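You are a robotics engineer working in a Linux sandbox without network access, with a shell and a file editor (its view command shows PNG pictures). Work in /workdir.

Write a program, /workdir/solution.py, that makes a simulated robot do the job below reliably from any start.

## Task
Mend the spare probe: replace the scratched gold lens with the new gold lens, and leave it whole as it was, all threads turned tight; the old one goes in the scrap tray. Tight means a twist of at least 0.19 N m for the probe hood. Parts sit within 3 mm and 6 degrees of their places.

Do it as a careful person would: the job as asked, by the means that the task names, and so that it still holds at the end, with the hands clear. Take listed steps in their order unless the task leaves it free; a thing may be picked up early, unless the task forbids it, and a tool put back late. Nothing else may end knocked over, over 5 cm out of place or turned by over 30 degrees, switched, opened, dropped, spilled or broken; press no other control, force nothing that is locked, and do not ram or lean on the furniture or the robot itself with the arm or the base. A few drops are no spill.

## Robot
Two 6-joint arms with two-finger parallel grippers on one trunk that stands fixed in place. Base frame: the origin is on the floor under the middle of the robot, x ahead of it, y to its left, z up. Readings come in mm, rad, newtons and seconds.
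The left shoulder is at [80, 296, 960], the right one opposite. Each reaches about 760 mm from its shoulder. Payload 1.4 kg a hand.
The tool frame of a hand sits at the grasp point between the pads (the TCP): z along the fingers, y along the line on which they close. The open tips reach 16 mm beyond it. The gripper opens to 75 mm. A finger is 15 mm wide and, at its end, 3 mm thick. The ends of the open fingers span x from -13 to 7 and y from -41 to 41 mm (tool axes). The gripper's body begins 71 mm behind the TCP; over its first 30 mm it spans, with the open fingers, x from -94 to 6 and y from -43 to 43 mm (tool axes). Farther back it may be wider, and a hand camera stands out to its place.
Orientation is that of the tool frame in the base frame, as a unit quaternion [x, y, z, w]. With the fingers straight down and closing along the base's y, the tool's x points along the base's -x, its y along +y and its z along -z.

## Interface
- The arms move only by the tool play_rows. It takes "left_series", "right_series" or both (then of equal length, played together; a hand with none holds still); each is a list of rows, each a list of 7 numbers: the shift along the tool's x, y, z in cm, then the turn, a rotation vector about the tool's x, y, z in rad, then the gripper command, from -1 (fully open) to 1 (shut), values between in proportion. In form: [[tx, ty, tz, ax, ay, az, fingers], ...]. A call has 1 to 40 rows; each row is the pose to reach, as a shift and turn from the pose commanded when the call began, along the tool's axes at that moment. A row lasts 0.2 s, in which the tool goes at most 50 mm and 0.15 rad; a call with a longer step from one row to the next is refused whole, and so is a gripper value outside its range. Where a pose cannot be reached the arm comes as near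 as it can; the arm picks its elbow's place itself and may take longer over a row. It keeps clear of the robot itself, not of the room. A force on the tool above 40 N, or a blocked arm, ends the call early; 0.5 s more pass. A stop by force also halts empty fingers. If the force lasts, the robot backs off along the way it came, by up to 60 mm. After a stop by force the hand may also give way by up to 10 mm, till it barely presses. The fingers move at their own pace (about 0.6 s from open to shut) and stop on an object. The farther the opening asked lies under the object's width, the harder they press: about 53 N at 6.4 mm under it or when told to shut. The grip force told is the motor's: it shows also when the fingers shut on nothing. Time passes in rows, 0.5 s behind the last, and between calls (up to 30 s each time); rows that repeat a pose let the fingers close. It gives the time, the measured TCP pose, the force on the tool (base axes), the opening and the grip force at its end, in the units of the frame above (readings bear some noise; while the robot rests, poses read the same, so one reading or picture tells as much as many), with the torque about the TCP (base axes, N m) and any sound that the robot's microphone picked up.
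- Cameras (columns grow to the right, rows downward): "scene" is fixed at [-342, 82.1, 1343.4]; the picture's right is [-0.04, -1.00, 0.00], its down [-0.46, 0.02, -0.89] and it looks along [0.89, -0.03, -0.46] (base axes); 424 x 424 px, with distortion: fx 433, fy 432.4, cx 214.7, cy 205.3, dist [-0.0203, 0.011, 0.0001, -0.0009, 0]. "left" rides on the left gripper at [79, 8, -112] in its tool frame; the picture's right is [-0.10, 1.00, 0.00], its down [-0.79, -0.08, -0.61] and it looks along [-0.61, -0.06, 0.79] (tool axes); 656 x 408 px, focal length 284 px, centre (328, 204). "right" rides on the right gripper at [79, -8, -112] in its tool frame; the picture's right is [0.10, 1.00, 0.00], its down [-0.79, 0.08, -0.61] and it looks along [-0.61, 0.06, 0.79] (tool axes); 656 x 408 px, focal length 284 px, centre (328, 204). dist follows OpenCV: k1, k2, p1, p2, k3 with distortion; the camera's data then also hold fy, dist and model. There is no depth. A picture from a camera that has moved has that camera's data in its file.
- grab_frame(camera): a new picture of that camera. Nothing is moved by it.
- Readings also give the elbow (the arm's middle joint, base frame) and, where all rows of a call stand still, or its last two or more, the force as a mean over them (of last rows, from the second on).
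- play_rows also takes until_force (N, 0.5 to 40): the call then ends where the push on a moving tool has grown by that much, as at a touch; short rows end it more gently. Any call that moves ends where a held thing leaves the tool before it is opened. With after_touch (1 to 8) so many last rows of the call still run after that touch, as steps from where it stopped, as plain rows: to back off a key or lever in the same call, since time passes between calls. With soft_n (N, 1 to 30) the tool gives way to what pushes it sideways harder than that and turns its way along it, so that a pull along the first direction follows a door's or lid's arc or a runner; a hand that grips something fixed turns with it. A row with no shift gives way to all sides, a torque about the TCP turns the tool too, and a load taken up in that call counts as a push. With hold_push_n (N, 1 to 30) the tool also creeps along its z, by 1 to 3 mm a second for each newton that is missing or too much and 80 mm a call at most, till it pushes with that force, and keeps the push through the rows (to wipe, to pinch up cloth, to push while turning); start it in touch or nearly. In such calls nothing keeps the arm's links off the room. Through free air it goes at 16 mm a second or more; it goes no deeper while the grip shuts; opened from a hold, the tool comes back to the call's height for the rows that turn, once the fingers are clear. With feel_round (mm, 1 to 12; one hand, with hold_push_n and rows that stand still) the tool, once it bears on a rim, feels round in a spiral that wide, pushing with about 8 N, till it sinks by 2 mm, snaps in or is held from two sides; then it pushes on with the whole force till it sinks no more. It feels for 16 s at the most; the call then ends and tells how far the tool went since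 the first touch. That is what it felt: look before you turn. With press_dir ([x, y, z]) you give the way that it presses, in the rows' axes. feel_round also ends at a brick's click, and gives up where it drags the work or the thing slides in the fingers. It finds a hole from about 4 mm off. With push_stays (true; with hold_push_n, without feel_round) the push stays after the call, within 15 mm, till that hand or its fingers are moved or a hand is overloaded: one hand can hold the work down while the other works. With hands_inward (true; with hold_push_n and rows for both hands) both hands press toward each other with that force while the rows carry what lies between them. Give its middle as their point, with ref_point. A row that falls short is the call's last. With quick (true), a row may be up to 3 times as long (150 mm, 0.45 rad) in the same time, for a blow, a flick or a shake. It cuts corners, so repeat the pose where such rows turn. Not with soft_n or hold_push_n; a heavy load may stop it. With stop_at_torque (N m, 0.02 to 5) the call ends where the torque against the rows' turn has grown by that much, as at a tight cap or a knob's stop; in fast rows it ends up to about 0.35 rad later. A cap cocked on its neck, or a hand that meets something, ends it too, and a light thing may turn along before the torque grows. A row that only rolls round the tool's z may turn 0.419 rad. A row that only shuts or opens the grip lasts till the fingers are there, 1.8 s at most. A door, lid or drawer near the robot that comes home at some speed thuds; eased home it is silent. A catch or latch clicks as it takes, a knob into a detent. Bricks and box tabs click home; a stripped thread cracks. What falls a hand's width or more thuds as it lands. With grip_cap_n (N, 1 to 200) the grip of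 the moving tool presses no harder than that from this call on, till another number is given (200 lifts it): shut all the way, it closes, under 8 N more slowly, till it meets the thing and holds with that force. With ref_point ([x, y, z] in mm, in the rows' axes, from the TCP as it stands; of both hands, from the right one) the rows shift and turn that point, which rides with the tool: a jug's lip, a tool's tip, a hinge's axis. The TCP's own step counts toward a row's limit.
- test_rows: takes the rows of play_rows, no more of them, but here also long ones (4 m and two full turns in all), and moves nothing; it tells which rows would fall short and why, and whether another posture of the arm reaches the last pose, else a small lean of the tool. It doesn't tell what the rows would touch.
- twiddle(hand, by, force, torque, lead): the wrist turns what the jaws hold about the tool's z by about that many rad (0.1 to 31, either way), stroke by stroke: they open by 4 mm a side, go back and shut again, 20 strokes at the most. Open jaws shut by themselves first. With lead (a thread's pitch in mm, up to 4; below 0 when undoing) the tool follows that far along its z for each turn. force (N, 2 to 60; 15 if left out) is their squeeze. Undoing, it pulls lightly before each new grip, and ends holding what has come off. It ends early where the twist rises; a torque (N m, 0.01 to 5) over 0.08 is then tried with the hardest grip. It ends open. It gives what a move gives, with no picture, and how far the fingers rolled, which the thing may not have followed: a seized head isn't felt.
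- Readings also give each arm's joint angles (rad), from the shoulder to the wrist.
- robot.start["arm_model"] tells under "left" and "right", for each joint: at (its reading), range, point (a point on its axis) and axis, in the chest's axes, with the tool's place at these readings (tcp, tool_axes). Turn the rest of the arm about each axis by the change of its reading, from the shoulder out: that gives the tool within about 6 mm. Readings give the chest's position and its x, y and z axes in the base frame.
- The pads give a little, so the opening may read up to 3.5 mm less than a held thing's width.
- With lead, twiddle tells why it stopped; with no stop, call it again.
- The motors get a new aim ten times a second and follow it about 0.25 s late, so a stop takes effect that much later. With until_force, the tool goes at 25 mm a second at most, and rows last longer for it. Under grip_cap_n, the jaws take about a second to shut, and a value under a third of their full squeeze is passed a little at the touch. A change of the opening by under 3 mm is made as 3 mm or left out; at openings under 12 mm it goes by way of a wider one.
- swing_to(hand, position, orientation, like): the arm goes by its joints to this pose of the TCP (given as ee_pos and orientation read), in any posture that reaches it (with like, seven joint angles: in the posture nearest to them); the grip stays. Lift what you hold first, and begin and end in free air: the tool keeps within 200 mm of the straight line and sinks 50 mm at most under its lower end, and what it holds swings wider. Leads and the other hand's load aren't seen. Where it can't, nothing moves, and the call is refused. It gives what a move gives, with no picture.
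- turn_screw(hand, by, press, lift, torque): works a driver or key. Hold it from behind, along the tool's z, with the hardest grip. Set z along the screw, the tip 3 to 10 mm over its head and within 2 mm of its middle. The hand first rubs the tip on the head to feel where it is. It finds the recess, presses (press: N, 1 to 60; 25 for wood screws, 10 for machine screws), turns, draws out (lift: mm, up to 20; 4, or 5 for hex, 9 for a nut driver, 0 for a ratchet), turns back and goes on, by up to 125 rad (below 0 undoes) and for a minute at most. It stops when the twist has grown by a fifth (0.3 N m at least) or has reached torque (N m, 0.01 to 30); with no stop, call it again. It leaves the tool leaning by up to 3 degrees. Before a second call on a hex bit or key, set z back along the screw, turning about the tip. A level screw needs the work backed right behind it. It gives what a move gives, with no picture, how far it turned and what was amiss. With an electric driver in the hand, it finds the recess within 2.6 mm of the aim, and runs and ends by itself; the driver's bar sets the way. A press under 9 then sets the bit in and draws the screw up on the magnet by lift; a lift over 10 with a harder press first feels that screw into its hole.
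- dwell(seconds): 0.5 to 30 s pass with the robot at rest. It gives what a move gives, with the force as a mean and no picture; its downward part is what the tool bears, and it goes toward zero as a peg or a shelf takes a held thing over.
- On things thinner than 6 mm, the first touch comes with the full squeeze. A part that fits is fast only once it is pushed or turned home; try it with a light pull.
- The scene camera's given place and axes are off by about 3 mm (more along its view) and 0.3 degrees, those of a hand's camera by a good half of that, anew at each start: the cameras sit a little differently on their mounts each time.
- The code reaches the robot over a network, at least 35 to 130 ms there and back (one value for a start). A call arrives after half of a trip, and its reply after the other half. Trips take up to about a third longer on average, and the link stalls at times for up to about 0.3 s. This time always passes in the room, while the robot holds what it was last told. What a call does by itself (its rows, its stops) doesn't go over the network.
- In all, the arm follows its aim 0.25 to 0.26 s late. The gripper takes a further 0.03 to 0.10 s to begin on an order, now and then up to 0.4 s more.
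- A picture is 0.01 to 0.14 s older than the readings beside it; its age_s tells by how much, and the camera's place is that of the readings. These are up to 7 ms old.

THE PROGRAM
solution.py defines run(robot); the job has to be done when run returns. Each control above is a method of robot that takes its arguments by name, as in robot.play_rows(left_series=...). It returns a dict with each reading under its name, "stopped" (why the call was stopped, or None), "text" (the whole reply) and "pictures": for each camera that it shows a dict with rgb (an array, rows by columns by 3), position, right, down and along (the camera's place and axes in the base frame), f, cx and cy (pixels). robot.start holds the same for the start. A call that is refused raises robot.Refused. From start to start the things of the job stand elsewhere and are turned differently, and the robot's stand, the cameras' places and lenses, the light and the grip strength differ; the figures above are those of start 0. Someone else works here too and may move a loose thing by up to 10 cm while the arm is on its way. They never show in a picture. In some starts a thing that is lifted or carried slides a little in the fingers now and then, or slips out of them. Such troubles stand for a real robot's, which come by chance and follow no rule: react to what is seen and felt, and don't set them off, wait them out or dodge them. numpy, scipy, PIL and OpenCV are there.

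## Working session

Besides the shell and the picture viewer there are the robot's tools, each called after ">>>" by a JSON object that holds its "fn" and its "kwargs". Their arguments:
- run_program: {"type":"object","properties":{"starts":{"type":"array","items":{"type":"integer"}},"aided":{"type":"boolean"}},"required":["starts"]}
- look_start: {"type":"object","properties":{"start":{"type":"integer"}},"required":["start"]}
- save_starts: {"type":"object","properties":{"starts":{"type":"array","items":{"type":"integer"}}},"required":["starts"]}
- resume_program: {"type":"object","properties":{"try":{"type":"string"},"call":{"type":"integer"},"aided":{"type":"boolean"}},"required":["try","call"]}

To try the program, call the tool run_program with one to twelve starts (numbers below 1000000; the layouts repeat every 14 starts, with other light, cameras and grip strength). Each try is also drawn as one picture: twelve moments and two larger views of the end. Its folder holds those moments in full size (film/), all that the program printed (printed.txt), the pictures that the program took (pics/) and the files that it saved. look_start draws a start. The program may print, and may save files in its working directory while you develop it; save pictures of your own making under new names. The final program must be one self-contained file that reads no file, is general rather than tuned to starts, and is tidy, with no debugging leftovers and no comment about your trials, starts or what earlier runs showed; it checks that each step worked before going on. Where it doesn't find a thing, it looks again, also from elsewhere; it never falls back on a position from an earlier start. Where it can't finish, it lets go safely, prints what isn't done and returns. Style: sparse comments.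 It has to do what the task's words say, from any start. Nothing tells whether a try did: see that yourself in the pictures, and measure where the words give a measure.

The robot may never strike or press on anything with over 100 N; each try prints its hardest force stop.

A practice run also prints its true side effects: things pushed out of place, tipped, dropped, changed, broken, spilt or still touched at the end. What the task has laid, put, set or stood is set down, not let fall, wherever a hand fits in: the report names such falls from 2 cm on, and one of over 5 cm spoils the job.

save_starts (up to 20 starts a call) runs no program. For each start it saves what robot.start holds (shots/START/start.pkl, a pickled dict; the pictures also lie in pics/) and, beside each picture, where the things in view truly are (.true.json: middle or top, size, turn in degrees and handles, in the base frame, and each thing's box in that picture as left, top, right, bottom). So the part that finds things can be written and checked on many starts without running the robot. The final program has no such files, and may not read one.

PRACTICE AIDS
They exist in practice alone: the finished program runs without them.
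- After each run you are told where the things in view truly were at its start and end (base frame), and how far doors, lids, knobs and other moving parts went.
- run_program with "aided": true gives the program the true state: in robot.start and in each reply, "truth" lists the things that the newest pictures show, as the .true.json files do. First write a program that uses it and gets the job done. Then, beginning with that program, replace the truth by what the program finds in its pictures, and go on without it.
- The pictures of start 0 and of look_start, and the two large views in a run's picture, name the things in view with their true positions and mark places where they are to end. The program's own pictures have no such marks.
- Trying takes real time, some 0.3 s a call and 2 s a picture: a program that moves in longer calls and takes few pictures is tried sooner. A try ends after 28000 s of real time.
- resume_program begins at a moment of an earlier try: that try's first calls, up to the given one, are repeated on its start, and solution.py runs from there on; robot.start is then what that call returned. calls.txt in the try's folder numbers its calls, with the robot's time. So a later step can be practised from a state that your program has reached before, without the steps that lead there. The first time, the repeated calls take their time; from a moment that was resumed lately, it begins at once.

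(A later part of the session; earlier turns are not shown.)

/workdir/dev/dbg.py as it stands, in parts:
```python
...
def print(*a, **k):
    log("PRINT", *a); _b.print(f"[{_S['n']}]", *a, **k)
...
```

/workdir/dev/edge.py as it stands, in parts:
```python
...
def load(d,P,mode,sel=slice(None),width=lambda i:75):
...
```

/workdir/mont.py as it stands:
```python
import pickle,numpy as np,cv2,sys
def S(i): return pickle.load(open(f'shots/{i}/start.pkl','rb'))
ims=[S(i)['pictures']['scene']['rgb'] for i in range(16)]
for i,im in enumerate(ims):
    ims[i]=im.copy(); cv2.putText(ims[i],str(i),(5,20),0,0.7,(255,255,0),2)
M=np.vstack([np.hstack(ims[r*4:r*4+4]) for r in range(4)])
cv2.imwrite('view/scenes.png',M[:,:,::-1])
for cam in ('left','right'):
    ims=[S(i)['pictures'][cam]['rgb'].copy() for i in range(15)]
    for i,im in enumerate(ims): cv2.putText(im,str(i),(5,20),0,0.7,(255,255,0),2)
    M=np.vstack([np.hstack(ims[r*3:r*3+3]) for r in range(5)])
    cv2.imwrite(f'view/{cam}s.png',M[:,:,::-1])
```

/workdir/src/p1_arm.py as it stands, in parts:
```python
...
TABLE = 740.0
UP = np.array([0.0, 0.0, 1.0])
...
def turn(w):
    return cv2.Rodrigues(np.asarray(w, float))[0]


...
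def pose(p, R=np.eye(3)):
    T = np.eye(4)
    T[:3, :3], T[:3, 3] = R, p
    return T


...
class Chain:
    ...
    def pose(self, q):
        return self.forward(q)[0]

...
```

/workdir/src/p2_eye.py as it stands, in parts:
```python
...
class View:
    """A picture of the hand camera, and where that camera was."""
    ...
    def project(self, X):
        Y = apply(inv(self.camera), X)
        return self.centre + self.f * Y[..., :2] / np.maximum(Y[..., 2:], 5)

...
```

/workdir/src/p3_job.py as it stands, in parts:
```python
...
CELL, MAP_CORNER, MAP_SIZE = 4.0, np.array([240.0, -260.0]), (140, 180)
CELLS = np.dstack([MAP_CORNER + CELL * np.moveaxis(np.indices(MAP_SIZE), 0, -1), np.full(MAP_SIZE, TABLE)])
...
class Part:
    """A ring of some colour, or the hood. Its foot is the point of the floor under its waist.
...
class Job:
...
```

```bash
cd /workdir; sed -n 520,800p src/p3_job.py; cat dev/dbg.py dev/drop.py dev/collect.py dev/lib.py dev/lg.sh dev/holds.sh dev/an4.py
```

```text
        if part.at is None:
            raise Trouble(f"the {part.name} is not as it was put")

    def over_seat(self, above, heading, aside=0):
        return self.carrying(self.held.resting(self.seat(self.held) + aside, heading), above)

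    def line_up(self, above, heading, within, aside=0):
        """Brings the held part to that height over its seat on the probe, by sight."""
        for _ in range(4):
            if not self.look().hold_seen:
                raise Trouble(f"the {self.held.name} is not seen in the fingers")
            goal = self.over_seat(above, heading, aside)
            miss = gap(goal, self.arm.tool)
            log("line_up", -miss[:3], np.degrees(-miss[3:]))
            if abs(miss[2]) > 3:
                self.arm.glide(goal, 3 if miss[2] > -15 else 6)
            elif norm(miss[:2]) < within and miss[2] < 1.2:
                return
            self.arm.settle(goal, 0.7 * within)

    def insert(self):
        """Lowers the held part into its place on the probe; where it meets the rim, it tries again a little aside."""
        part = self.held
        heading = heading_of(self.best_pose(part, self.seat(part), self.hold)[1])
        self.travel(self.over_seat(72 if part is self.hood else 26, heading))
        if part is self.hood:
            self.line_up(59, heading, 1.2)
        for k in range(8):
            aside = 0.75 * np.sqrt(k) * turn(UP * 2.4 * k)[0]
            self.line_up(14 if part is self.hood else 8, heading, 0.6, aside)
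            if self.lower(part.resting(self.seat(part) + aside, heading), 4, 2, 1.8) < 3.5:
                break
        else:
            raise Trouble(f"the {part.name} does not go in")
        self.release()
        self.stack, part.at = self.stack + [part], None
        if not self.check_probe(self.look(), part) or part not in self.stack:
            raise Trouble(f"the {part.name} does not sit in its place")

    # ---- the hood's thread

    def stroke_ends(self):
        top = self.on_probe(HOOD_TOP)
        bearing = self.arm.chain.bearing(top)
        for swing in np.radians(np.arange(90, 20, -10)):
            if all(self.arm.room(self.hood.grasp(top, bearing + s)) > 0.08 for s in (-swing, swing)):
                return bearing - swing, bearing + swing
        raise Trouble("the hood is out of reach")

    def at_hood(self, heading, above=0.0):
        return self.hood.grasp(self.on_probe(self.seat_height(self.hood) + above), heading)

    def revolve(self, start, end, above=0.0):
        self.arm.follow([self.at_hood(heading, above) for heading in np.linspace(start, end, 2 + int(abs(end - start) / 0.1))[1:]])

    def reach_hood(self):
        arm, heading = self.arm, np.mean(self.stroke_ends())
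        arm.jaws(70)
        self.travel(self.at_hood(heading, 64))
        arm.settle(self.at_hood(heading, 52), 2)
        arm.move(self.at_hood(heading, 2), 8)
        self.look()
        return heading

    def grip_hood(self, start, heading, look):
        self.revolve(start, heading)
        if look:
            self.look()
        self.arm.settle(self.at_hood(heading), 1.2, 4)
        if not self.arm.clamp(2 * self.hood.radius, 35):
            raise Trouble("the fingers missed the hood")

    def loosen_grip(self):
        self.arm.relax()
        self.arm.jaws(64)

    def unscrew(self):
        low, high = self.stroke_ends()
        heading, goal = self.reach_hood(), max(THREAD + 0.4, self.turns + 0.9)
        while self.turns < goal:
            self.grip_hood(heading, low, heading != high)
            self.turns += (high - low) / (2 * np.pi)
            self.revolve(low, high)
            self.loosen_grip()
            heading = high
        self.revolve(high, (low + high) / 2)
        self.arm.move(raised(self.arm.tool, 58), 8)

    def tighten(self, hood):
        """Turns the hood down, in ever shorter steps, till the twist tells that it is tight."""
        arm, (low, high) = self.arm, self.stroke_ends()
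        heading, tight = self.reach_hood(), False
        while self.turns > -1.6 and not tight:
            self.grip_hood(heading, high, self.turns == THREAD)
            heading = high
            while heading > low + 0.01 and not tight:
                step = min(heading - low, 0.025 if arm.twist > 0.3 else np.clip(np.pi * (self.turns - 0.1), 0.08, 0.8))
                self.turns -= step / (2 * np.pi)
                self.revolve(heading, heading - step, -0.7)
                heading, tight = heading - step, arm.twist > TIGHT
                log("screw", self.turns, heading, arm.twist, arm.width)
            self.loosen_grip()
        arm.move(raised(arm.tool, 62), 8)
        if not tight or self.turns > 0.7:
            raise Trouble("the hood jams in its thread" if tight else "the hood does not get tight")
        self.turns = 0.0
        score, d = hood.fit(self.look(), hood.resting(self.seat(hood)), spread_of([1, 1, 2], [2, 2, 0.1]), 4)
        log("down", score, d[:3], np.degrees(d[3:5]))
        if score < 0.55 or d[2] > 2.5:
            raise Trouble("the hood is not seen to be down")
        self.tight = True

    # ---- the steps

    def move_right_arm_aside(self):
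        start = read_pose(self.robot.start, "right")
        if start[1, 3] > -220:
            goal = pose([start[0, 3], -260, start[2, 3]], start[:3, :3])
            self.robot.play_rows(right_series=[row(start, nudged(start, gap(goal, start) * k / 12), -1) for k in range(1, 13)])

    def park(self, part):
        if part is self.hood and part in self.stack:
            self.unscrew()
        spot = self.free_spot(part)
        self.take(part, spot)
        self.set_down(spot)

    def read_stack(self, _):
        """Tells the order of the rings on the probe by the colours of their flanks."""
        top = self.on_probe(self.seat_height(self.stack[-1]))
        for swing in (0, 0.5, -0.5):
            self.travel(self.old.grasp(top + 45 * UP, self.arm.chain.bearing(top) + swing))
            view = self.look()
            toward = np.arctan2(*(view.camera[:3, 3] - top)[1::-1])
            flank = 15 * np.array([turn(UP * (toward + a))[:, 0] for a in np.linspace(-0.7, 0.7, 9)])
            levels = [view.project(self.on_probe(SEAT + RING_STEP * (k + 0.5)) + flank) for k in range(len(self.stack))]
            shares = {part: [view.pick(view.colour(part.colour), level).mean() for level in levels] for part in self.stack}
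            log("stack", list(shares.values()))
            order = max(itertools.permutations(self.stack), key=lambda order: sum(shares[part][k] for k, part in enumerate(order)))
            if sum(shares[part][k] < 0.4 for k, part in enumerate(order)) <= 1:
                self.stack = list(order)
                self.wanted = [self.new if part is self.old else part for part in order] + [self.hood]
                return
        raise Trouble("the rings on the probe cannot be told apart")

    def scrap(self, part):
        self.take(part, self.scrap_spot())
        self.set_down(self.scrap_spot())

    def scrapped(self):
        """Whether the old lens is in the tray. If it fell in and is easy to get at, it is still to be set down."""
        old = self.old
        return self.old_in_tray() and (old.put or toppled(old.at) or first(self.best_hold(old, [old.foot(old.at)])) < 3)

    def fit(self, part):
        if part is self.hood:
            self.turns = THREAD
        self.take(part, self.seat(part))
        self.insert()

    def stand_up(self, part):
        """Gives a toppled part a quarter turn; where the hand cannot pitch so far, it is only laid another way."""
        foot, (x, y, z) = part.foot(part.at), part.at[:3, 2]
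        toward = np.arctan2(y, x)
        if z < -0.7:
            ways = [(self.arm.chain.bearing(foot) + swing, -180, 42, 12 - 3.8 * abs(swing)) for swing in SWINGS]
        else:
            ways = [(toward + np.pi, -90, 42, 12), (toward, 90, -38, 10), (toward + np.pi, -90, 14, 0), (toward, 90, 14, 0)]
        best = (HOPELESS, None)
        for heading, tilt, pitch, most in ways:
            T, hold = part.resting(foot, heading, np.radians(tilt)), part.hold(np.radians(tilt + pitch))
            log("way", round(np.degrees(heading - self.arm.chain.bearing(foot))), tilt, pitch, self.merit(part, T, hold))
            best = max(best, (min(most, self.merit(part, T, hold)), (T, hold)), key=first)
        if best[1] is None:
            raise Trouble(f"the hand cannot get at the toppled {part.name}")
        T, hold = best[1]
        spot = self.free_spot(part, hold)
        self.pick(part, T, hold)
        self.set_down(spot)

    def let_go(self):
        """Frees the hand and lifts it clear; what it carries is set down on the table."""
        arm = self.arm
        if self.held and arm.load:
            if self.near_probe(arm.tool @ self.hold):
                clear = TABLE + self.seat_height(self.held) + 1.6 * self.held.depth
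                arm.glide(raised(arm.tool, max(1, clear - self.held_height())), 6, 12)
            return self.set_down(self.free_spot(self.held, self.hold), anyhow=True)
        self.held = None
        arm.relax()
        if arm.width > 5:
            arm.jaws(min(75, arm.width + 18))
        if arm.room(raised(arm.tool, 55)) > -0.06:
            arm.move(raised(arm.tool, 55), 10)

    def recover(self, part):
        """After a mishap: frees the hand, and finds the part (with the old lens, the tray too) anew."""
        near = self.arm.tool[:3, 3]
        self.let_go()
        self.locate(part, near if part.at is None else part.at[:3, 3])
        if part is self.old and not any(self.notice(view) for view in self.look_around()):
            raise Trouble("the tray was not found")
        self.doubt = None

    def next_step(self):
        """The step that is due as things stand and the part that it is about, or None when all is done."""
        if self.doubt:
            return self.recover, self.doubt
        for part in self.loose():
            if self.near_probe(part.at):
                return self.park, part
            if toppled(part.at) and not (part is self.old and self.scrapped()):
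                return self.stand_up, part
        if not self.wanted:
            return (self.park, self.hood) if self.hood in self.stack else (self.read_stack, None)
        if self.stack != self.wanted[:len(self.stack)]:
            return self.scrap if self.stack[-1] is self.old else self.park, self.stack[-1]
        if not self.scrapped():
            return self.scrap, self.old
        if self.stack != self.wanted:
            return self.fit, self.wanted[len(self.stack)]
        if not self.tight:
            return self.tighten if self.turns == THREAD else self.park, self.hood

    def work(self):
        self.move_right_arm_aside()
        self.survey()
        begun = collections.Counter()
        while step := self.next_step():
            action, part = step
            begun[step] += 1
            if begun[step] > 8:
                raise Trouble("the same step keeps failing")
            try:
                action(part)
            except Trouble as trouble:
                print(f"Mishap: {trouble}.")
                self.doubt = part

    def withdraw(self):
        for _ in range(3):
            try:
                if not self.tight:
                    self.let_go()
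                return self.travel(next(self.lookouts()))
            except Trouble as trouble:
                print(f"Mishap: {trouble}.")

    def not_done(self):
        left = [f"the {part.name} is not on the probe" for part in self.parts if part not in self.stack + [self.old]]
        return ["the scratched lens is not in the tray"] * (not self.old_in_tray()) + left + ["the hood is not checked as tight"]


def run(robot):
    job = Job(robot)
    try:
        job.work()
    except (Trouble, robot.Refused) as trouble:
        print(f"Stopped: {trouble}. Not done: {'; '.join(job.not_done())}.")
    job.withdraw()


# ======================= DEBUG HOOKS
import sys as _sys, time as _time, traceback as _tb, pickle as _pk, builtins as _b
np.set_printoptions(precision=1, suppress=True, linewidth=200)
_S = {"t": 0, "n": 0, "truth": [], "fits": [], "pic": 0}
_LOG = []
def log(*a):
    _LOG.append(" ".join(str(x) for x in [f"[{_S['n']:4d} {_S['t']:6.1f}]", *[round(float(x), 2) if isinstance(x, (float, np.floating)) else x for x in a]]))
def print(*a, **k):
    log("PRINT", *a); _b.print(f"[{_S['n']}]", *a, **k)
class _Robot:
    def __init__(s, r): s._r = r; s.start = r.start; s.Refused = r.Refused
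    def __getattr__(s, n):
        f = getattr(s._r, n)
        def g(**k):
            _S["n"] += 1
            rep = f(**k)
            _S["t"] = rep.get("t", _S["t"]) or _S["t"]
            if n == "grab_frame": _S["truth"] = rep.get("truth") or []; _S["pic"] += 1
            else: _S["rep"] = rep
            if rep.get("stopped") or "out of reach" in rep.get("text", ""): log("STOP", n, rep.get("stopped"), "|", rep["text"][:420].replace("\n", " "))
            return rep
        return g
def truth(name):
    T = _S["truth"]
    T = T.get("things", []) if isinstance(T, dict) else T
    for t in T:
        if t["name"] == name and "centre" in t: return t
def _wrap(cls, name, after=None):
    f = getattr(cls, name)
    def g(self, *a, **k):
        if after is None: log(">>", name, *[getattr(x, "name", x) for x in a])
        r = f(self, *a, **k)
        if after: after(self, r, *a, **k)
        return r
    setattr(cls, name, g)
def _after_fit(view, r, shape, T, *a, **k):
    view.__dict__.setdefault("fits", []).append((shape, inv(view.camera) @ nudged(T, r[1]), r[0]))
_wrap(View, "fit", _after_fit)
_VIEWS = []
def _after_look(job, view, *a, **k):
    _VIEWS.append((_S["n"], view))
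    s = [f"{f[2]:.2f}" for f in view.__dict__.get("fits", [])]
    extra = []
    if job.held:
        H = job.arm.tool @ job.hold
        extra += ["held", H[:3, 3] - job.on_probe(0), "lean", H[:2, 2] * 57.3, "hold", job.hold[:3, 3], round(np.degrees(np.arctan2(-job.hold[0, 2], -job.hold[2, 2])), 1)]
    for n in ("probe hood", "red stop ring", "blue lens", "scratched gold lens", "gold lens", "scrap tray"):
        t = truth(n)
        if t: extra += [f"\n        T {n}: {t['centre']} z{t.get('foot_top_z')} tilt {t.get('tilt')} yaw {t.get('yaw')}"] if _S.get(n) != t["centre"] + [t.get("tilt")] else []; _S[n] = t["centre"] + [t.get("tilt")]
    log("look", _S["pic"], s, "probe", job.eye.x[:2], "off", job.arm.error * 1000, *extra)
_wrap(Job, "look", _after_look)
_wrap(Job, "refit", lambda j, r, v, p, near, *a, **k: log("refit", p.name, round(v.fits[-1][2], 2), "col", round(v.share(p.colour, apply(v.camera @ v.fits[-1][1], p.hull)), 2) if p.colour else "", near[:3, 3], r if r is None else (r[:3, 3], r[:3, 2])))
_wrap(Job, "spot_tray", lambda j, r, v: log("tray", r[0], r[1] is not None and (r[1][:2, 3], round(np.degrees(np.arctan2(r[1][1, 0], r[1][0, 0]))))))
_wrap(Job, "free_spot", lambda j, r, p, *a: log("spot", p.name, r))
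_wrap(Job, "best_hold", lambda j, r, p, t: len(t) > 1 and log("pitch", p.name, r[0], np.degrees(np.arctan2(-r[1][0, 2], -r[1][2, 2]))))
_wrap(Job, "candidates", lambda j, r, v, p, near: log("cands", p.name, *r))
_wrap(Job, "identify", lambda j, r, p, f: log("identified", p.name, f, r if r is None else (r[:3, 3], r[:3, 2])))
for _n in ("survey", "unscrew", "take", "set_down", "insert", "tighten", "release", "let_go", "locate", "stand_up"): _wrap(Job, _n)
_PLAYS = []
_play = Arm.play
def _p(self, aims, **k):
    a0, q0 = self.aim.copy(), self.q.copy()
    try: _play(self, aims, **k)
    finally:
        rep = _S["rep"]
        fr = _sys._getframe(1); who = []
        while fr and len(who) < 4: who.append(fr.f_code.co_name); fr = fr.f_back
        _PLAYS.append(dict(n=_S["n"], a0=a0, q0=q0, aims=np.array(aims), q=self.q.copy(), who=who, held=bool(_S["job"].held), width=self.width, tool=self.tool[:3, 3],
                       F=rep["left_ft_force"], M=rep["left_ft_torque"], lead=self.lead.copy(), qr=np.array(rep["left_joint angles"])[JOINTS]))
Arm.play = _p
def _save(job):
    _pk.dump(_PLAYS, open("plays.pkl", "wb"))
    open("log.txt", "w").write("\n".join(_LOG) + "\n")
    _pk.dump([(n, v.camera, [(sh is RING, C, sc) for sh, C, sc in v.__dict__.get("fits", [])], v.open) for n, v in _VIEWS], open("views.pkl", "wb"))
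    for n, v in _VIEWS:
        im = cv2.resize(np.clip(v.rgb[..., ::-1] * 1.5, 0, 255).astype(np.uint8), None, fx=2, fy=2, interpolation=cv2.INTER_CUBIC)
        op, v.open = v.open, np.ones_like(v.open)
        for shape, C, sc in v.__dict__.get("fits", []):
            for x, y in v.outline(shape, v.camera @ C)[1]:
                cv2.circle(im, (int(round(2 * x + .5)), int(round(2 * y + .5))), 1, (0, 255, 0) if sc > .55 else (0, 0, 255), -1)
        cv2.drawContours(im, cv2.findContours(cv2.resize(op, None, fx=2, fy=2, interpolation=0), cv2.RETR_LIST, cv2.CHAIN_APPROX_NONE)[0], -1, (255, 128, 0), 1)
        cv2.imwrite(f"v{n:04d}.jpg", im, [cv2.IMWRITE_JPEG_QUALITY, 80])
    m = cv2.cvtColor(cv2.resize(job.table * 120 + np.uint8(40) * (job.unseen > 0), None, fx=4, fy=4, interpolation=0), cv2.COLOR_GRAY2BGR)
    P = lambda p: tuple(int(c) for c in (np.array(p[:2]) - MAP_CORNER)[::-1])
    cv2.circle(m, P(job.eye.x), 27, (255, 255, 255), 2)
    for p in job.parts:
        if p.at is not None: cv2.circle(m, P(p.at[:3, 3]), int(p.radius), (0, 255, 255), 2)
    if job.tray is not None: cv2.polylines(m, [np.array([P(x) for x in apply(job.tray, [[50, 42, 0], [-50, 42, 0], [-50, -42, 0], [50, -42, 0]])])], True, (0, 128, 255), 2)
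    cv2.imwrite("map.png", m[::-1, ::-1])
_run = run
_init = Job.__init__
def _i(self, r): _S["job"] = self; _init(self, r)
Job.__init__ = _i
def run(robot):
    try: _run(_Robot(robot))
    except Exception: _b.print(_tb.format_exc()[-900:]); log(_tb.format_exc())
    log("end cpu", _time.process_time())
    _save(_S["job"])


# ======================= DEV: lets a part fall on purpose, to practise the recovery
_sd = Job.set_down
_rng = [None]
DROP_PLAN = {}
def _drop(self, foot, anyhow=False):
    if _rng[0] is None:
        _rng[0] = np.random.default_rng(int(abs(self.eye.x[0] * 1000 + self.eye.x[1] * 77)))
    rng, part = _rng[0], self.held
    if part.name in DROPS and part.name not in DROP_PLAN and not toppled(self.arm.tool @ self.hold):
        DROP_PLAN[part.name] = True
        for _ in range(200):
            f = foot + np.r_[rng.uniform(-70, 70, 2), 0]
            T = part.resting(f, self.arm.chain.bearing(f) + rng.choice([-1, 1]) * rng.uniform(1.0, 1.9), np.radians(rng.uniform(42, 54)))
            T = raised(T, rng.uniform(30, 70))
            cell = tuple(np.round((f[:2] - MAP_CORNER) / CELL).astype(int))
            edge = cv2.distanceTransform(cv2.morphologyEx(self.table, cv2.MORPH_CLOSE, np.ones((25, 25))), cv2.DIST_L2, 5) * CELL
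            if edge[cell] > 80 and self.clearance(f[None]) > 45 and self.merit(part, T, self.hold) > 2: break
        else:
            log("no drop place"); return _sd(self, foot, anyhow)
        self.travel(self.carrying(T))
        log("DROP", part.name, f)
        self.arm.jaws(2 * part.radius + 20)
        self.robot.dwell(seconds=1.5)
        raise Trouble("DEV drop")
    return _sd(self, foot, anyhow)
Job.set_down = _drop
_ns = Job.next_step
def _n(self):
    s = _ns(self)
    return None if STOP_AT_FIT and s and s[0] == self.fit else s
Job.next_step = _n
DROPS, STOP_AT_FIT = ("red ring", "blue ring", "hood"), True


# ======================= DEV: drops every part on purpose and records close views
import copy as _cp
NAMES = {"hood": "probe hood", "red ring": "red stop ring", "blue ring": "blue lens", "scratched lens": "scratched gold lens", "new lens": "gold lens"}
def _work(self):
    self.move_right_arm_aside(); self.survey()
    rng = np.random.default_rng(int(abs(self.eye.x[0] * 1000 + self.eye.x[1] * 77)))
    off = self.eye.x[:2] - truth("probe hood")["centre"][:2]
    edge = cv2.distanceTransform(cv2.morphologyEx(self.table, cv2.MORPH_CLOSE, np.ones((35, 35))), cv2.DIST_L2, 5) * CELL
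    data = []
    self.unscrew()
    for part in self.stack[::-1] + [self.new]:
        try:
            self.take(part, self.on_probe(20) if part in self.stack else part.foot(part.at))
            for _ in range(2000):
                f = self.on_probe(0) + np.r_[rng.uniform(-130, 130, 2), 0]
                tilt = rng.uniform(35, 54) if rng.random() < 0.6 else rng.uniform(0, 25)
                T = raised(part.resting(f, self.arm.chain.bearing(f) + rng.uniform(-1.9, 1.9), np.radians(tilt)), rng.uniform(30, 110))
                cell = tuple(np.round((f[:2] - MAP_CORNER) / CELL).astype(int))
                X = apply(self.carrying(T), part.hand)
                if edge[cell] > 80 and self.clearance(np.vstack([X, apply(T, part.hull)])) > 20 and self.unseen_depth(X) < -10 and self.merit(part, T, self.hold) > 2: break
            else: log("no place"); break
            self.travel(self.carrying(T))
            log("DROP", part.name, f, tilt, T[2, 3] - TABLE)
            self.arm.jaws(2 * part.radius + 20); self.robot.dwell(seconds=3); self.held = None
            self.let_go()
            far = []
            for view in itertools.chain([self.look()], itertools.islice(self.look_around(), 3)):
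                far.append(view); t = truth(NAMES[part.name])
                if t and len(far) > 1: break
            if not t or t["centre"][2] < 740: log("gone"); continue
            foot = np.r_[t["centre"][:2] + off, TABLE]
            views = list(self.close_looks(foot))
            strip = lambda v: {k: (np.clip(x, 0, 255).astype(np.float16) if k == "rgb" else x) for k, x in v.__dict__.items() if k != "fits"}
            data.append(dict(part=part.name, truth=t, off=off, drop=(f, tilt, T[2, 3] - TABLE), far=[strip(v) for v in far], views=[strip(v) for v in views], x=self.eye.x.copy(), table=self.table.copy(),
                             tray=self.tray, stack=[p.name for p in self.stack], loose={p.name: p.at for p in self.loose()}))
            _b.print(part.name, round(tilt), round(T[2, 3] - TABLE), "->", t["tilt"], "moved", round(norm(foot - f)), len(views))
            part.at = part.resting(foot)
        except Trouble as e:
            _b.print("trouble", part.name, e); break
    _pk.dump(data, open("drops.pkl", "wb"))
    self.tight = True
Job.work = _work
import pickle,glob,json,sys,os
def log(*a): pass
exec(open('/workdir/src/p1_arm.py').read()); exec(open('/workdir/src/p2_eye.py').read()); exec(open('/workdir/src/p3_job.py').read())
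np.set_printoptions(precision=2,suppress=True,linewidth=200)
def load_views(run):
    V=pickle.load(open(f'{run}/views.pkl','rb'))
    pics=sorted(glob.glob(f'{run}/pics/*_left.png'))[1:]
    out=[]
    for (n,cam,fits,op),f in zip(V,pics):
        v=View.__new__(View); rgb=cv2.imread(f)[...,::-1]
        v.rgb=cv2.GaussianBlur(rgb.astype(np.float32),(0,0),0.6); j=json.load(open(f[:-4]+'.json')) if os.path.exists(f[:-4]+'.json') else {}
        v.f=j.get('f',284.); v.centre=np.array([j.get('cx',328.),j.get('cy',204.)]); v.camera=cam; v.open=op
        v.frame=cv2.erode(np.ones(rgb.shape[:2],np.uint8),np.ones((7,7)),borderValue=0); v.fits=fits; v.n=n; v.file=f
        out.append(v)
    return out
#!/bin/bash
# lg.sh RUN a b : log lines between calls a and b
awk -v a=$2 -v b=$3 '/^\[/{n=substr($1,2); if(n=="")n=$2; n=n+0} n>=a&&n<=b' /workdir/runs/$1/log.txt | sed 's/off \[[^]]*\]//; s/probe \[[^]]*\]//; s/  */ /g' | cut -c1-${4:-170}
#!/bin/bash
for r in "$@"; do echo -n "$r: "; grep -o "hold \[[^]]*\] [0-9.]*\|>> take [a-z]*\|PRINT.*" /workdir/runs/$r/log.txt | sed 's/hold \[ *\([^ ]*\) *[^ ]* *\([^ ]*\) *\] \(.*\)/ \2/; s/>> take/ |/; s/PRINT/ !!/' | tr -d '\n'; echo; done
import pickle,sys,numpy as np
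np.set_printoptions(precision=0,suppress=True,linewidth=220,formatter={'float':lambda x:f"{x:6.1f}"})
P=pickle.load(open(sys.argv[1]+'/plays.pkl','rb'))
a,b=int(sys.argv[2]),int(sys.argv[3])
for p in P:
    if a<=p['n']<=b:
        print(f"{p['n']:4d} {'/'.join(p['who'][:3])[:24]:24s}",'H' if p['held'] else ' ','dq',1000*(p['q']-p['q0']),'lag',1000*(p['aims'][-1]-p['q']),'F',np.array(p['F']),'Mz',p['M'][2])
```

```bash
cd /workdir; ls runs | tail -50; cat dev/mont.py; nproc; free -g
```

```text
013_start3
014_start0
014_start1
014_start13
014_start2
015_start10
015_start11
015_start12
015_start13
015_start2
015_start3
015_start4
015_start5
015_start6
015_start7
015_start8
015_start9
016_start10
016_start9
017_start100
017_start101
017_start102
017_start103
017_start104
017_start105
017_start106
017_start109
017_start110
017_start111
017_start98
017_start99
018_start101
018_start107
018_start108
018_start109
018_start111
018_start99
019_start0
019_start10
019_start7
019_start9
020_start0
020_start10
020_start12
020_start3
020_start4
020_start5
020_start7
020_start8
020_start9
import sys,glob,cv2,numpy as np,os
def mont(files,out,cols=3,crop=None,scale=1.0,gain=1.5):
    ims=[]
    for f in files:
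        im=cv2.imread(f) if isinstance(f,str) else f
        if crop: im=im[crop[1]:crop[3],crop[0]:crop[2]]
        im=cv2.resize(im,None,fx=scale,fy=scale,interpolation=cv2.INTER_CUBIC if scale>1 else cv2.INTER_AREA)
        im=np.clip(im.astype(np.float32)*gain,0,255).astype(np.uint8)
        if isinstance(f,str): cv2.putText(im,os.path.basename(f)[:-4],(3,14),0,0.45,(0,255,255),1)
        ims.append(im)
    h=max(i.shape[0] for i in ims); w=max(i.shape[1] for i in ims)
    ims=[cv2.copyMakeBorder(i,0,h-i.shape[0],0,w-i.shape[1],0) for i in ims]
    while len(ims)%cols: ims.append(np.zeros_like(ims[0]))
    cv2.imwrite(out,np.vstack([np.hstack(ims[i:i+cols]) for i in range(0,len(ims),cols)]))
if __name__=='__main__':
    import argparse
    p=argparse.ArgumentParser(); p.add_argument('files',nargs='+'); p.add_argument('-o',default='/workdir/view/m.png'); p.add_argument('-c',type=int,default=3)
    p.add_argument('--crop',type=int,nargs=4); p.add_argument('-s',type=float,default=1); p.add_argument('-g',type=float,default=1.5)
    a=p.parse_args(); mont(a.files,a.o,a.c,a.crop,a.s,a.g)
2
               total        used        free      shared  buff/cache   available
Mem:               3           0           2           0           0           3
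Swap:              0           0           0
```

```bash
cd /workdir; for r in 020_start5 020_start9; do echo == $r; cat runs/$r/printed.txt | head; grep -n "PRINT\|>> " runs/$r/log.txt | head -20; done; python3 - <<'E'
import pickle,numpy as np
np.set_printoptions(precision=1,suppress=True,linewidth=220)
for r in ('020_start5','020_start9','020_start0'):
    P=pickle.load(open(f'runs/{r}/plays.pkl','rb'))
    k=[i for i,p in enumerate(P) if 'glide' in p['who'] and 'pick' in p['who']]
    print(r)
    for i in k[:16]:
        p=P[i]; print(p['n'],p['who'][:3],p['tool'],round(p['width'],1),np.array(p['F']),(1000*(p['aims'][-1]-p['q'])).round(),(1000*(p['q']-p['q0'])).round())
E
```

```text
== 020_start5
trouble hood the hood does not come off
1:[   1    3.0] >> survey
25:[  19   32.6] >> unscrew
28:[  89  229.6] >> take hood [493.9 121.3 760. ]
== 020_start9
trouble hood the hood does not come off
1:[   0    0.0] >> survey
25:[  18   31.1] >> unscrew
28:[  91  232.9] >> take hood [453.6 158.1 760. ]
020_start5
98 ['creep', 'glide', 'pick'] [489.8 122.7 860.5] 70.2 [-1.1  0.   0.4] [-0. 30. -6. 14. -2.  9.] [ 0.  7. -1.  0. -0.  5.]
99 ['creep', 'glide', 'pick'] [490.2 122.8 860.6] 70.2 [-0.5 -0.5  0.6] [ -0.   2.  16. -28.  -2. -12.] [ 0. -1.  1. -2. -0. -7.]
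100 ['creep', 'glide', 'pick'] [490.  121.9 857.5] 70.2 [2.4 0.4 1.7] [ -2.   3.  13. -20.  -2.  -3.] [  2.  -2.  16. -20.   0.   2.]
101 ['creep', 'glide', 'pick'] [489.4 122.2 854.7] 70.2 [-0.7  0.8  0.2] [-1. 30. -0. 14. 16.  1.] [ 1.  7. -2.  2.  3. -2.]
102 ['creep', 'glide', 'pick'] [488.8 123.1 850.6] 70.2 [-3.7  2.1  0.2] [-0. 24. -1. -4. 15.  8.] [ 0. 10. -2.  1.  5.  4.]
107 ['creep', 'glide', 'pick'] [489.1 124.1 851.4] 42.2 [ 0.6 -0.5 -0.8] [  0. -32.  -3.  17.  -0.  -1.] [-0. -1.  1.  0.  0. -0.]
108 ['creep', 'glide', 'pick'] [489.1 123.6 851.8] 42.2 [ 0.4 -0.2 -1. ] [ -1. -37.  -2.  19.  -0.   8.] [ 1. -1. -1.  1.  0.  2.]
109 ['creep', 'glide', 'pick'] [488.9 123.9 852.9] 42.2 [ 2.2 -1.8 -1. ] [  0. -39.  -5.  23.   0. -13.] [-0. -4.  3. -0. -0. -2.]
110 ['creep', 'glide', 'pick'] [489.  124.1 854.9] 42.2 [ 2.3 -1.9 -1.7] [  0. -39.  -4.  25.  -0. -14.] [-0. -5.  1.  1.  0. -0.]
111 ['creep', 'glide', 'pick'] [488.7 124.2 855.2] 42.2 [-2.1  0.5 -1.8] [  0. -11. -21.  29.  -0.   8.] [-0.  3. -7.  9.  0.  2.]
112 ['creep', 'glide', 'pick'] [488.  124.7 856.4] 42.2 [ 2.2 -0.8 -1.6] [  0. -40.  -8.  29.  -0.   9.] [-0. -5.  4.  1.  0. -0.]
113 ['creep', 'glide', 'pick'] [487.8 124.2 856.5] 42.2 [-1.   0.  -2.7] [ -1.  -9. -28.  34. -15. -13.] [ 1.  1. -3.  3. -2. -4.]
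020_start9
100 ['creep', 'glide', 'pick'] [448.7 159.5 859.3] 70.2 [-1.6  0.1  1.4] [ -2.  23.   1. -23. -19.   1.] [ 2.  6. -0. -3. -2.  0.]
101 ['creep', 'glide', 'pick'] [450.  159.5 856.2] 70.2 [-1.  -0.2  0.4] [ -0.  23.  -0. -17.  11.  10.] [ 0.  8.  0. -9.  4.  2.]
102 ['creep', 'glide', 'pick'] [446.3 160.6 851. ] 70.2 [ 2.3 -1.6  0.8] [  1.   1.   7. -13. -16.   0.] [ -1.  -2.  25. -17.  -4.  -0.]
108 ['creep', 'glide', 'pick'] [447.3 160.3 851.5] 43.2 [-0.1 -0.3 -1.9] [  1. -29.  -6.  21.  -1.   2.] [-1. -2.  0.  3. -2. -2.]
109 ['creep', 'glide', 'pick'] [447.1 159.7 851.8] 43.2 [ 1.4  0.5 -2. ] [ -2. -35.  -5.  21.  -4.  10.] [ 2. -1. -0.  0.  1.  2.]
110 ['creep', 'glide', 'pick'] [446.5 160.3 853.4] 43.2 [ 3.  -0.7 -3.5] [ -0. -37.  -6.  18.  11.   2.] [ 0. -5.  0.  5.  2. -2.]
111 ['creep', 'glide', 'pick'] [447.8 160.5 855.9] 43.2 [ 1.7 -0.9 -2.1] [  3. -36.  -7. -20.  -0. -10.] [-3. -7.  1. -4. -3. -0.]
112 ['creep', 'glide', 'pick'] [445.4 159.8 856.2] 43.2 [-1.7  0.9 -2.3] [ -4.  -9. -23.  16. -19.   9.] [ 4.  2. -6. 16.  0.  2.]
113 ['creep', 'glide', 'pick'] [445.8 160.1 856.7] 43.2 [ 1.2  0.4 -2.3] [  0. -40.  -8. -23.  13.  10.] [-0. -2.  1. -2.  3. -0.]
114 ['creep', 'glide', 'pick'] [445.8 160.3 856.6] 43.2 [-2.1  0.6 -2.8] [ -0. -10. -31.  21.  14.   8.] [ 0.  1. -2.  3.  2.  3.]
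020_start0
109 ['creep', 'glide', 'pick'] [442.9 162.5 855.9] 70.4 [-2.4  0.7  1.4] [ -1.  21.   0. -18.  -6.  12.] [ 1. 13. -0. -4.  2.  1.]
110 ['creep', 'glide', 'pick'] [444.1 161.3 853.8] 70.4 [ 1.8 -0.5 -0.2] [ -2.  -5.  20. -23.  -4. -11.] [  2.  -2.  13. -23.   0.  -1.]
111 ['creep', 'glide', 'pick'] [447.1 160.4 852.9] 70.4 [-1.9  1.   0.3] [ -1.  21.   1. -13.  13.  10.] [  1.   3.  -0. -14.   4.   3.]
112 ['creep', 'glide', 'pick'] [445.4 161.1 852.7] 70.4 [-0.7  0.4  0.5] [-0. 23.  1. 22. 16.  2.] [ 0.  0. -0.  8. -0. -2.]
113 ['creep', 'glide', 'pick'] [443.  161.9 850.5] 70.4 [-0.5  0.3  0.8] [-0. 21.  1. 15. 20. 10.] [0. 5. 0. 8. 1. 2.]
119 ['creep', 'glide', 'pick'] [444.4 162.4 851.3] 43.5 [ 2.1 -0.5 -1.8] [ -0. -39.   1.  16.   1.   1.] [ 0. -1. -0.  2. -0.  0.]
120 ['creep', 'glide', 'pick'] [445.  162.5 853.7] 43.5 [ 2.5 -0.6 -1.7] [  2. -39.   0.  18.   4.   1.] [-2. -7.  1. -0. -2.  0.]
121 ['creep', 'glide', 'pick'] [443.5 162.7 855.8] 43.5 [ 2.1 -1.4 -1.3] [  1. -39.   1.  14. -17.   1.] [-1. -6.  0.  9. -3.  0.]
122 ['creep', 'glide', 'pick'] [443.5 162.8 855.8] 43.5 [-1.3 -0.1 -1.6] [ -0.  -9. -27.  22.   1. -11.] [ 0.  1. -1.  2.  1. -0.]
123 ['creep', 'glide', 'pick'] [443.1 162.7 856.4] 43.5 [-1.7  1.7 -2.2] [ -1.  -9. -34.  27.   1.  -1.] [ 1.  0. -3.  6.  1.  0.]
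124 ['creep', 'glide', 'pick'] [443.8 163.  860.1] 43.5 [-2.1  0.  -1.3] [  1. -10. -27.  14.   4.  -6.] [ -1.   1. -17.  21.  -2.  -9.]
125 ['creep', 'glide', 'pick'] [444.4 162.9 866.2] 43.5 [ 2.5  0.  -2.5] [  1. -36.  -6.  16.   3.  13.] [ -1. -17.   2.   2.  -0.   4.]
126 ['creep', 'glide', 'pick'] [444.3 162.2 870.2] 43.5 [-1.5  0.2 -1.5] [ -1. -10. -31.  20. -17.  16.] [  1.   2. -21.  26.  -1.   0.]
127 ['creep', 'glide', 'pick'] [444.8 163.6 876.4] 43.5 [-2.   0.3 -2.2] [  2.  -9. -26.  13.  19.  18.] [ -2.   1. -29.  37.   5.   3.]
128 ['creep', 'glide', 'pick'] [444.1 162.4 879.3] 43.5 [ 1.6 -1.1 -1.8] [ -1. -42.  -5.  16. -18.   6.] [ 1. -9.  2.  2. -5.  0.]
129 ['creep', 'glide', 'pick'] [443.9 162.7 884.5] 43.5 [ 3.1 -0.2 -2.1] [ -0. -42.  -3.  14.  -0.  -6.] [  0. -14.   0.   5.   1.  -2.]
```

```bash
cd /workdir; cat > dev/t_id.py <<'E'
exec(open('/workdir/dev/lib.py').read())
def mkview(d):
    v=View.__new__(View); v.__dict__.update(d); v.rgb=d['rgb'].astype(np.float32); v.open=d['open'].copy(); return v
class E:
    def probe(s,x=None): return pose([s.x[0],s.x[1],TABLE],turn(UP*s.x[2]))
def samples():
    for f in sorted(glob.glob('/workdir/runs/0*/drops.pkl')):
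        for k,d in enumerate(pickle.load(open(f,'rb'))):
            j=Job.__new__(Job); j.eye=E(); j.eye.x=d['x']
            j.hood,j.old,j.new=Part('hood'),Part('scratched lens','gold'),Part('new lens','gold')
            j.parts=[j.old,Part('blue ring','blue'),Part('red ring','red'),j.hood,j.new]
            by={p.name:p for p in j.parts}
            j.stack=[by[n] for n in d['stack']]; j.turns=4; j.tray=d['tray']; j.table=d['table']; j.probe_known=True; j.held=None
            for n,T in d['loose'].items(): by[n].at=T
            seen=cv2.morphologyEx(j.table,cv2.MORPH_CLOSE,cv2.getStructuringElement(cv2.MORPH_ELLIPSE,(41,41)))
            j.ground=seen
            beyond=norm(CELLS[...,:2],axis=2)>norm(j.eye.x[:2])
            j.unseen=CELL*cv2.distanceTransform((1-seen)&beyond,cv2.DIST_L2,5)
            yield f.split('/')[-2]+f'.{k}',j,by[d['part']],d
E
python3 - <<'E'
exec(open('/workdir/dev/t_id.py').read())
ims=[]
for name,j,part,d in samples():
    t=d['truth']; foot=np.r_[np.array(t['centre'][:2])+d['off'],t['centre'][2]]
    print(name,part.name,t['centre'],t['tilt'],t.get('yaw'),len(d['views']),len(d['far']), {k:v for k,v in t.items() if k not in('centre','tilt','yaw','name','box')} if len(ims)<1 else '')
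    row=[]
    for vd in d['views']:
        v=mkview(vd); u=v.project(foot).astype(int)
        im=cv2.copyMakeBorder(v.rgb[...,::-1],100,100,100,100,0)[u[1]+45:u[1]+155,u[0]+45:u[0]+155]
        row.append(np.clip(im*1.5,0,255).astype(np.uint8))
    while len(row)<3: row.append(np.zeros((110,110,3),np.uint8))
    r=np.hstack(row); cv2.putText(r,f"{name[4:]} {t['tilt']}",(2,10),0,0.4,(0,255,255),1); ims.append(r)
while len(ims)%4: ims.append(0*ims[0])
cv2.imwrite('view/m.png',np.vstack([np.hstack(ims[i:i+4]) for i in range(0,len(ims),4)]))
E
```

```text
020_start0.0 hood [453.0, 55.0, 776.0] 0 25.0 3 2 {'size': [44.0, 44.0, 65.0], 'foot_top_z': [744.0, 809.0]}
020_start0.1 blue ring [354.0, 30.0, 750.0] 0 27.0 3 2 
020_start0.2 scratched lens [414.0, 105.0, 750.0] 180 49.0 3 2 
020_start10.0 hood [381.0, 241.0, 762.0] 90 34.0 3 2 
020_start10.1 red ring [409.0, 77.0, 750.0] 0 -177.0 3 2 
020_start10.2 blue ring [339.0, -24.0, 750.0] 180 -128.0 3 2 
020_start10.3 scratched lens [429.0, 56.0, 750.0] 0 -173.0 3 2 
020_start10.4 new lens [350.0, 130.0, 750.0] 0 -54.0 3 2 
020_start12.0 hood [429.0, 193.0, 772.0] 0 -134.0 3 2 
020_start12.1 red ring [555.0, 170.0, 750.0] 180 76.0 3 2 
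020_start12.2 blue ring [485.0, 133.0, 755.0] 90 -4.0 3 2 
020_start12.3 scratched lens [409.0, -55.0, 750.0] 180 -38.0 3 2 
020_start12.4 new lens [308.0, 86.0, 758.0] 52 177.0 3 2 
020_start3.0 hood [26.0, 266.0, 761.0] 88 144.0 3 2 Traceback (most recent call last):
  File "<stdin>", line 12, in <module>
cv2.error: OpenCV(4.12.0) :-1: error: (-5:Bad argument) in function 'putText'
> Overload resolution failed:
>  - Layout of the output array img is incompatible with cv::Mat
>  - Expected Ptr<cv::UMat> for argument 'img'
```

View /workdir/view/m.png

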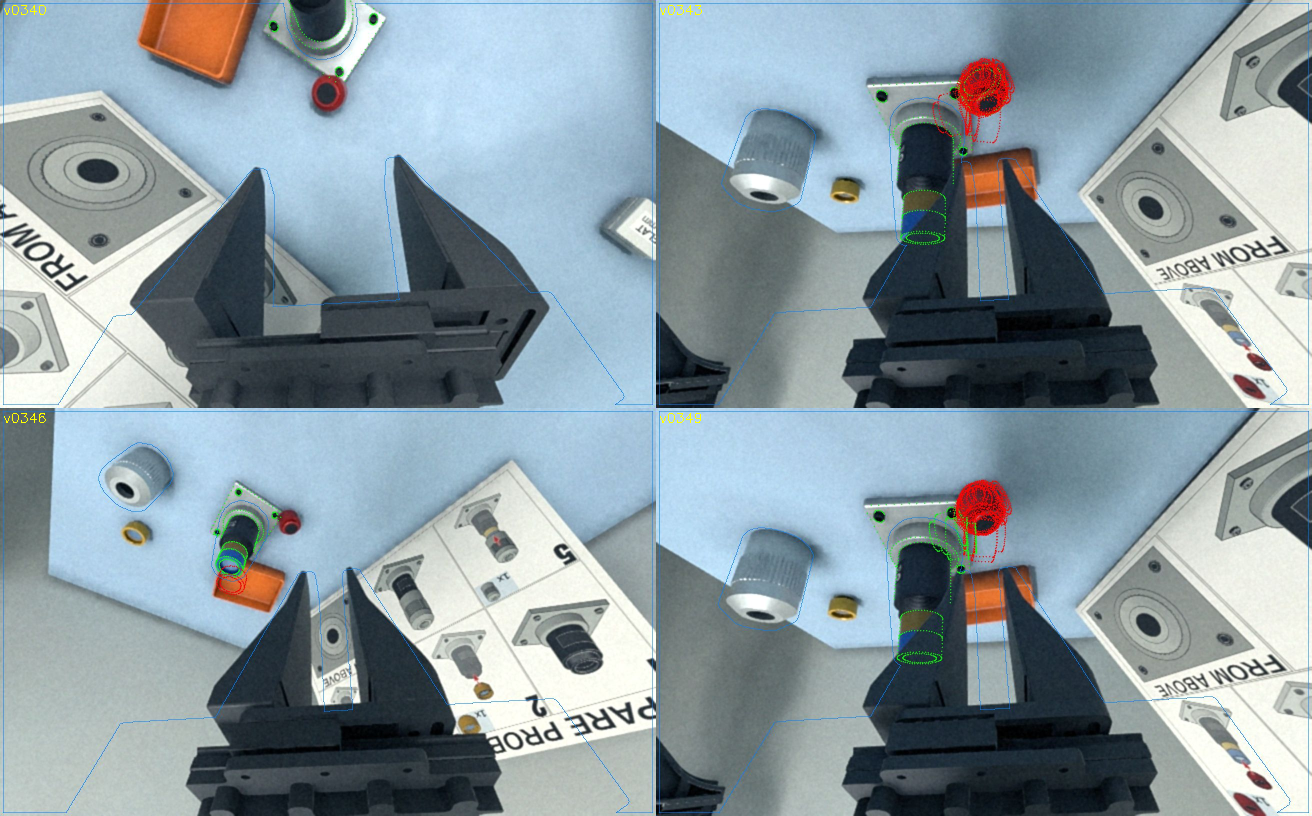

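```bash
cd /workdir; python3 - <<'E'
exec(open('/workdir/dev/t_id.py').read())
ims=[]
for name,j,part,d in samples():
    t=d['truth']; foot=np.r_[np.array(t['centre'][:2])+d['off'],t['centre'][2]]
    if len(ims)>12: print(name,part.name,t['centre'],t['tilt'],t.get('yaw'),len(d['views']),len(d['far']))
    row=[]
    for vd in d['views']:
        v=mkview(vd); u=np.clip(v.project(foot).astype(int),0,[655,407])
        im=cv2.copyMakeBorder(np.ascontiguousarray(v.rgb[...,::-1]),100,100,100,100,0)[u[1]+45:u[1]+155,u[0]+45:u[0]+155]
        row.append(np.clip(im*1.5,0,255).astype(np.uint8))
    while len(row)<3: row.append(np.zeros((110,110,3),np.uint8))
    r=np.ascontiguousarray(np.hstack(row)); cv2.putText(r,f"{name[4:]} {t['tilt']}",(2,10),0,0.4,(0,255,255),1); ims.append(r)
while len(ims)%4: ims.append(0*ims[0])
cv2.imwrite('view/m.png',np.vstack([np.hstack(ims[i:i+4]) for i in range(0,len(ims),4)]))
E
```

```text
020_start3.0 hood [26.0, 266.0, 761.0] 88 144.0 3 2
020_start3.1 red ring [370.0, 96.0, 750.0] 180 -175.0 3 2
020_start3.2 blue ring [396.0, 81.0, 750.0] 180 104.0 3 2
020_start3.3 new lens [389.0, 124.0, 750.0] 0 26.0 3 2
020_start4.0 hood [411.0, 311.0, 772.0] 0 77.0 3 2
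020_start4.1 red ring [456.0, 143.0, 750.0] 180 96.0 3 2
020_start4.2 blue ring [486.0, 71.0, 750.0] 0 -90.0 3 2
020_start4.3 scratched lens [481.0, 310.0, 750.0] 0 -57.0 3 2
020_start4.4 new lens [368.0, 220.0, 750.0] 0 127.0 3 2
020_start8.0 hood [420.0, 12.0, 761.0] 90 -56.0 3 2
020_start8.1 red ring [387.0, 37.0, 755.0] 90 166.0 3 2
020_start8.2 blue ring [516.0, 160.0, 750.0] 0 -129.0 3 2
020_start8.3 new lens [421.0, 237.0, 750.0] 0 -148.0 3 2
```

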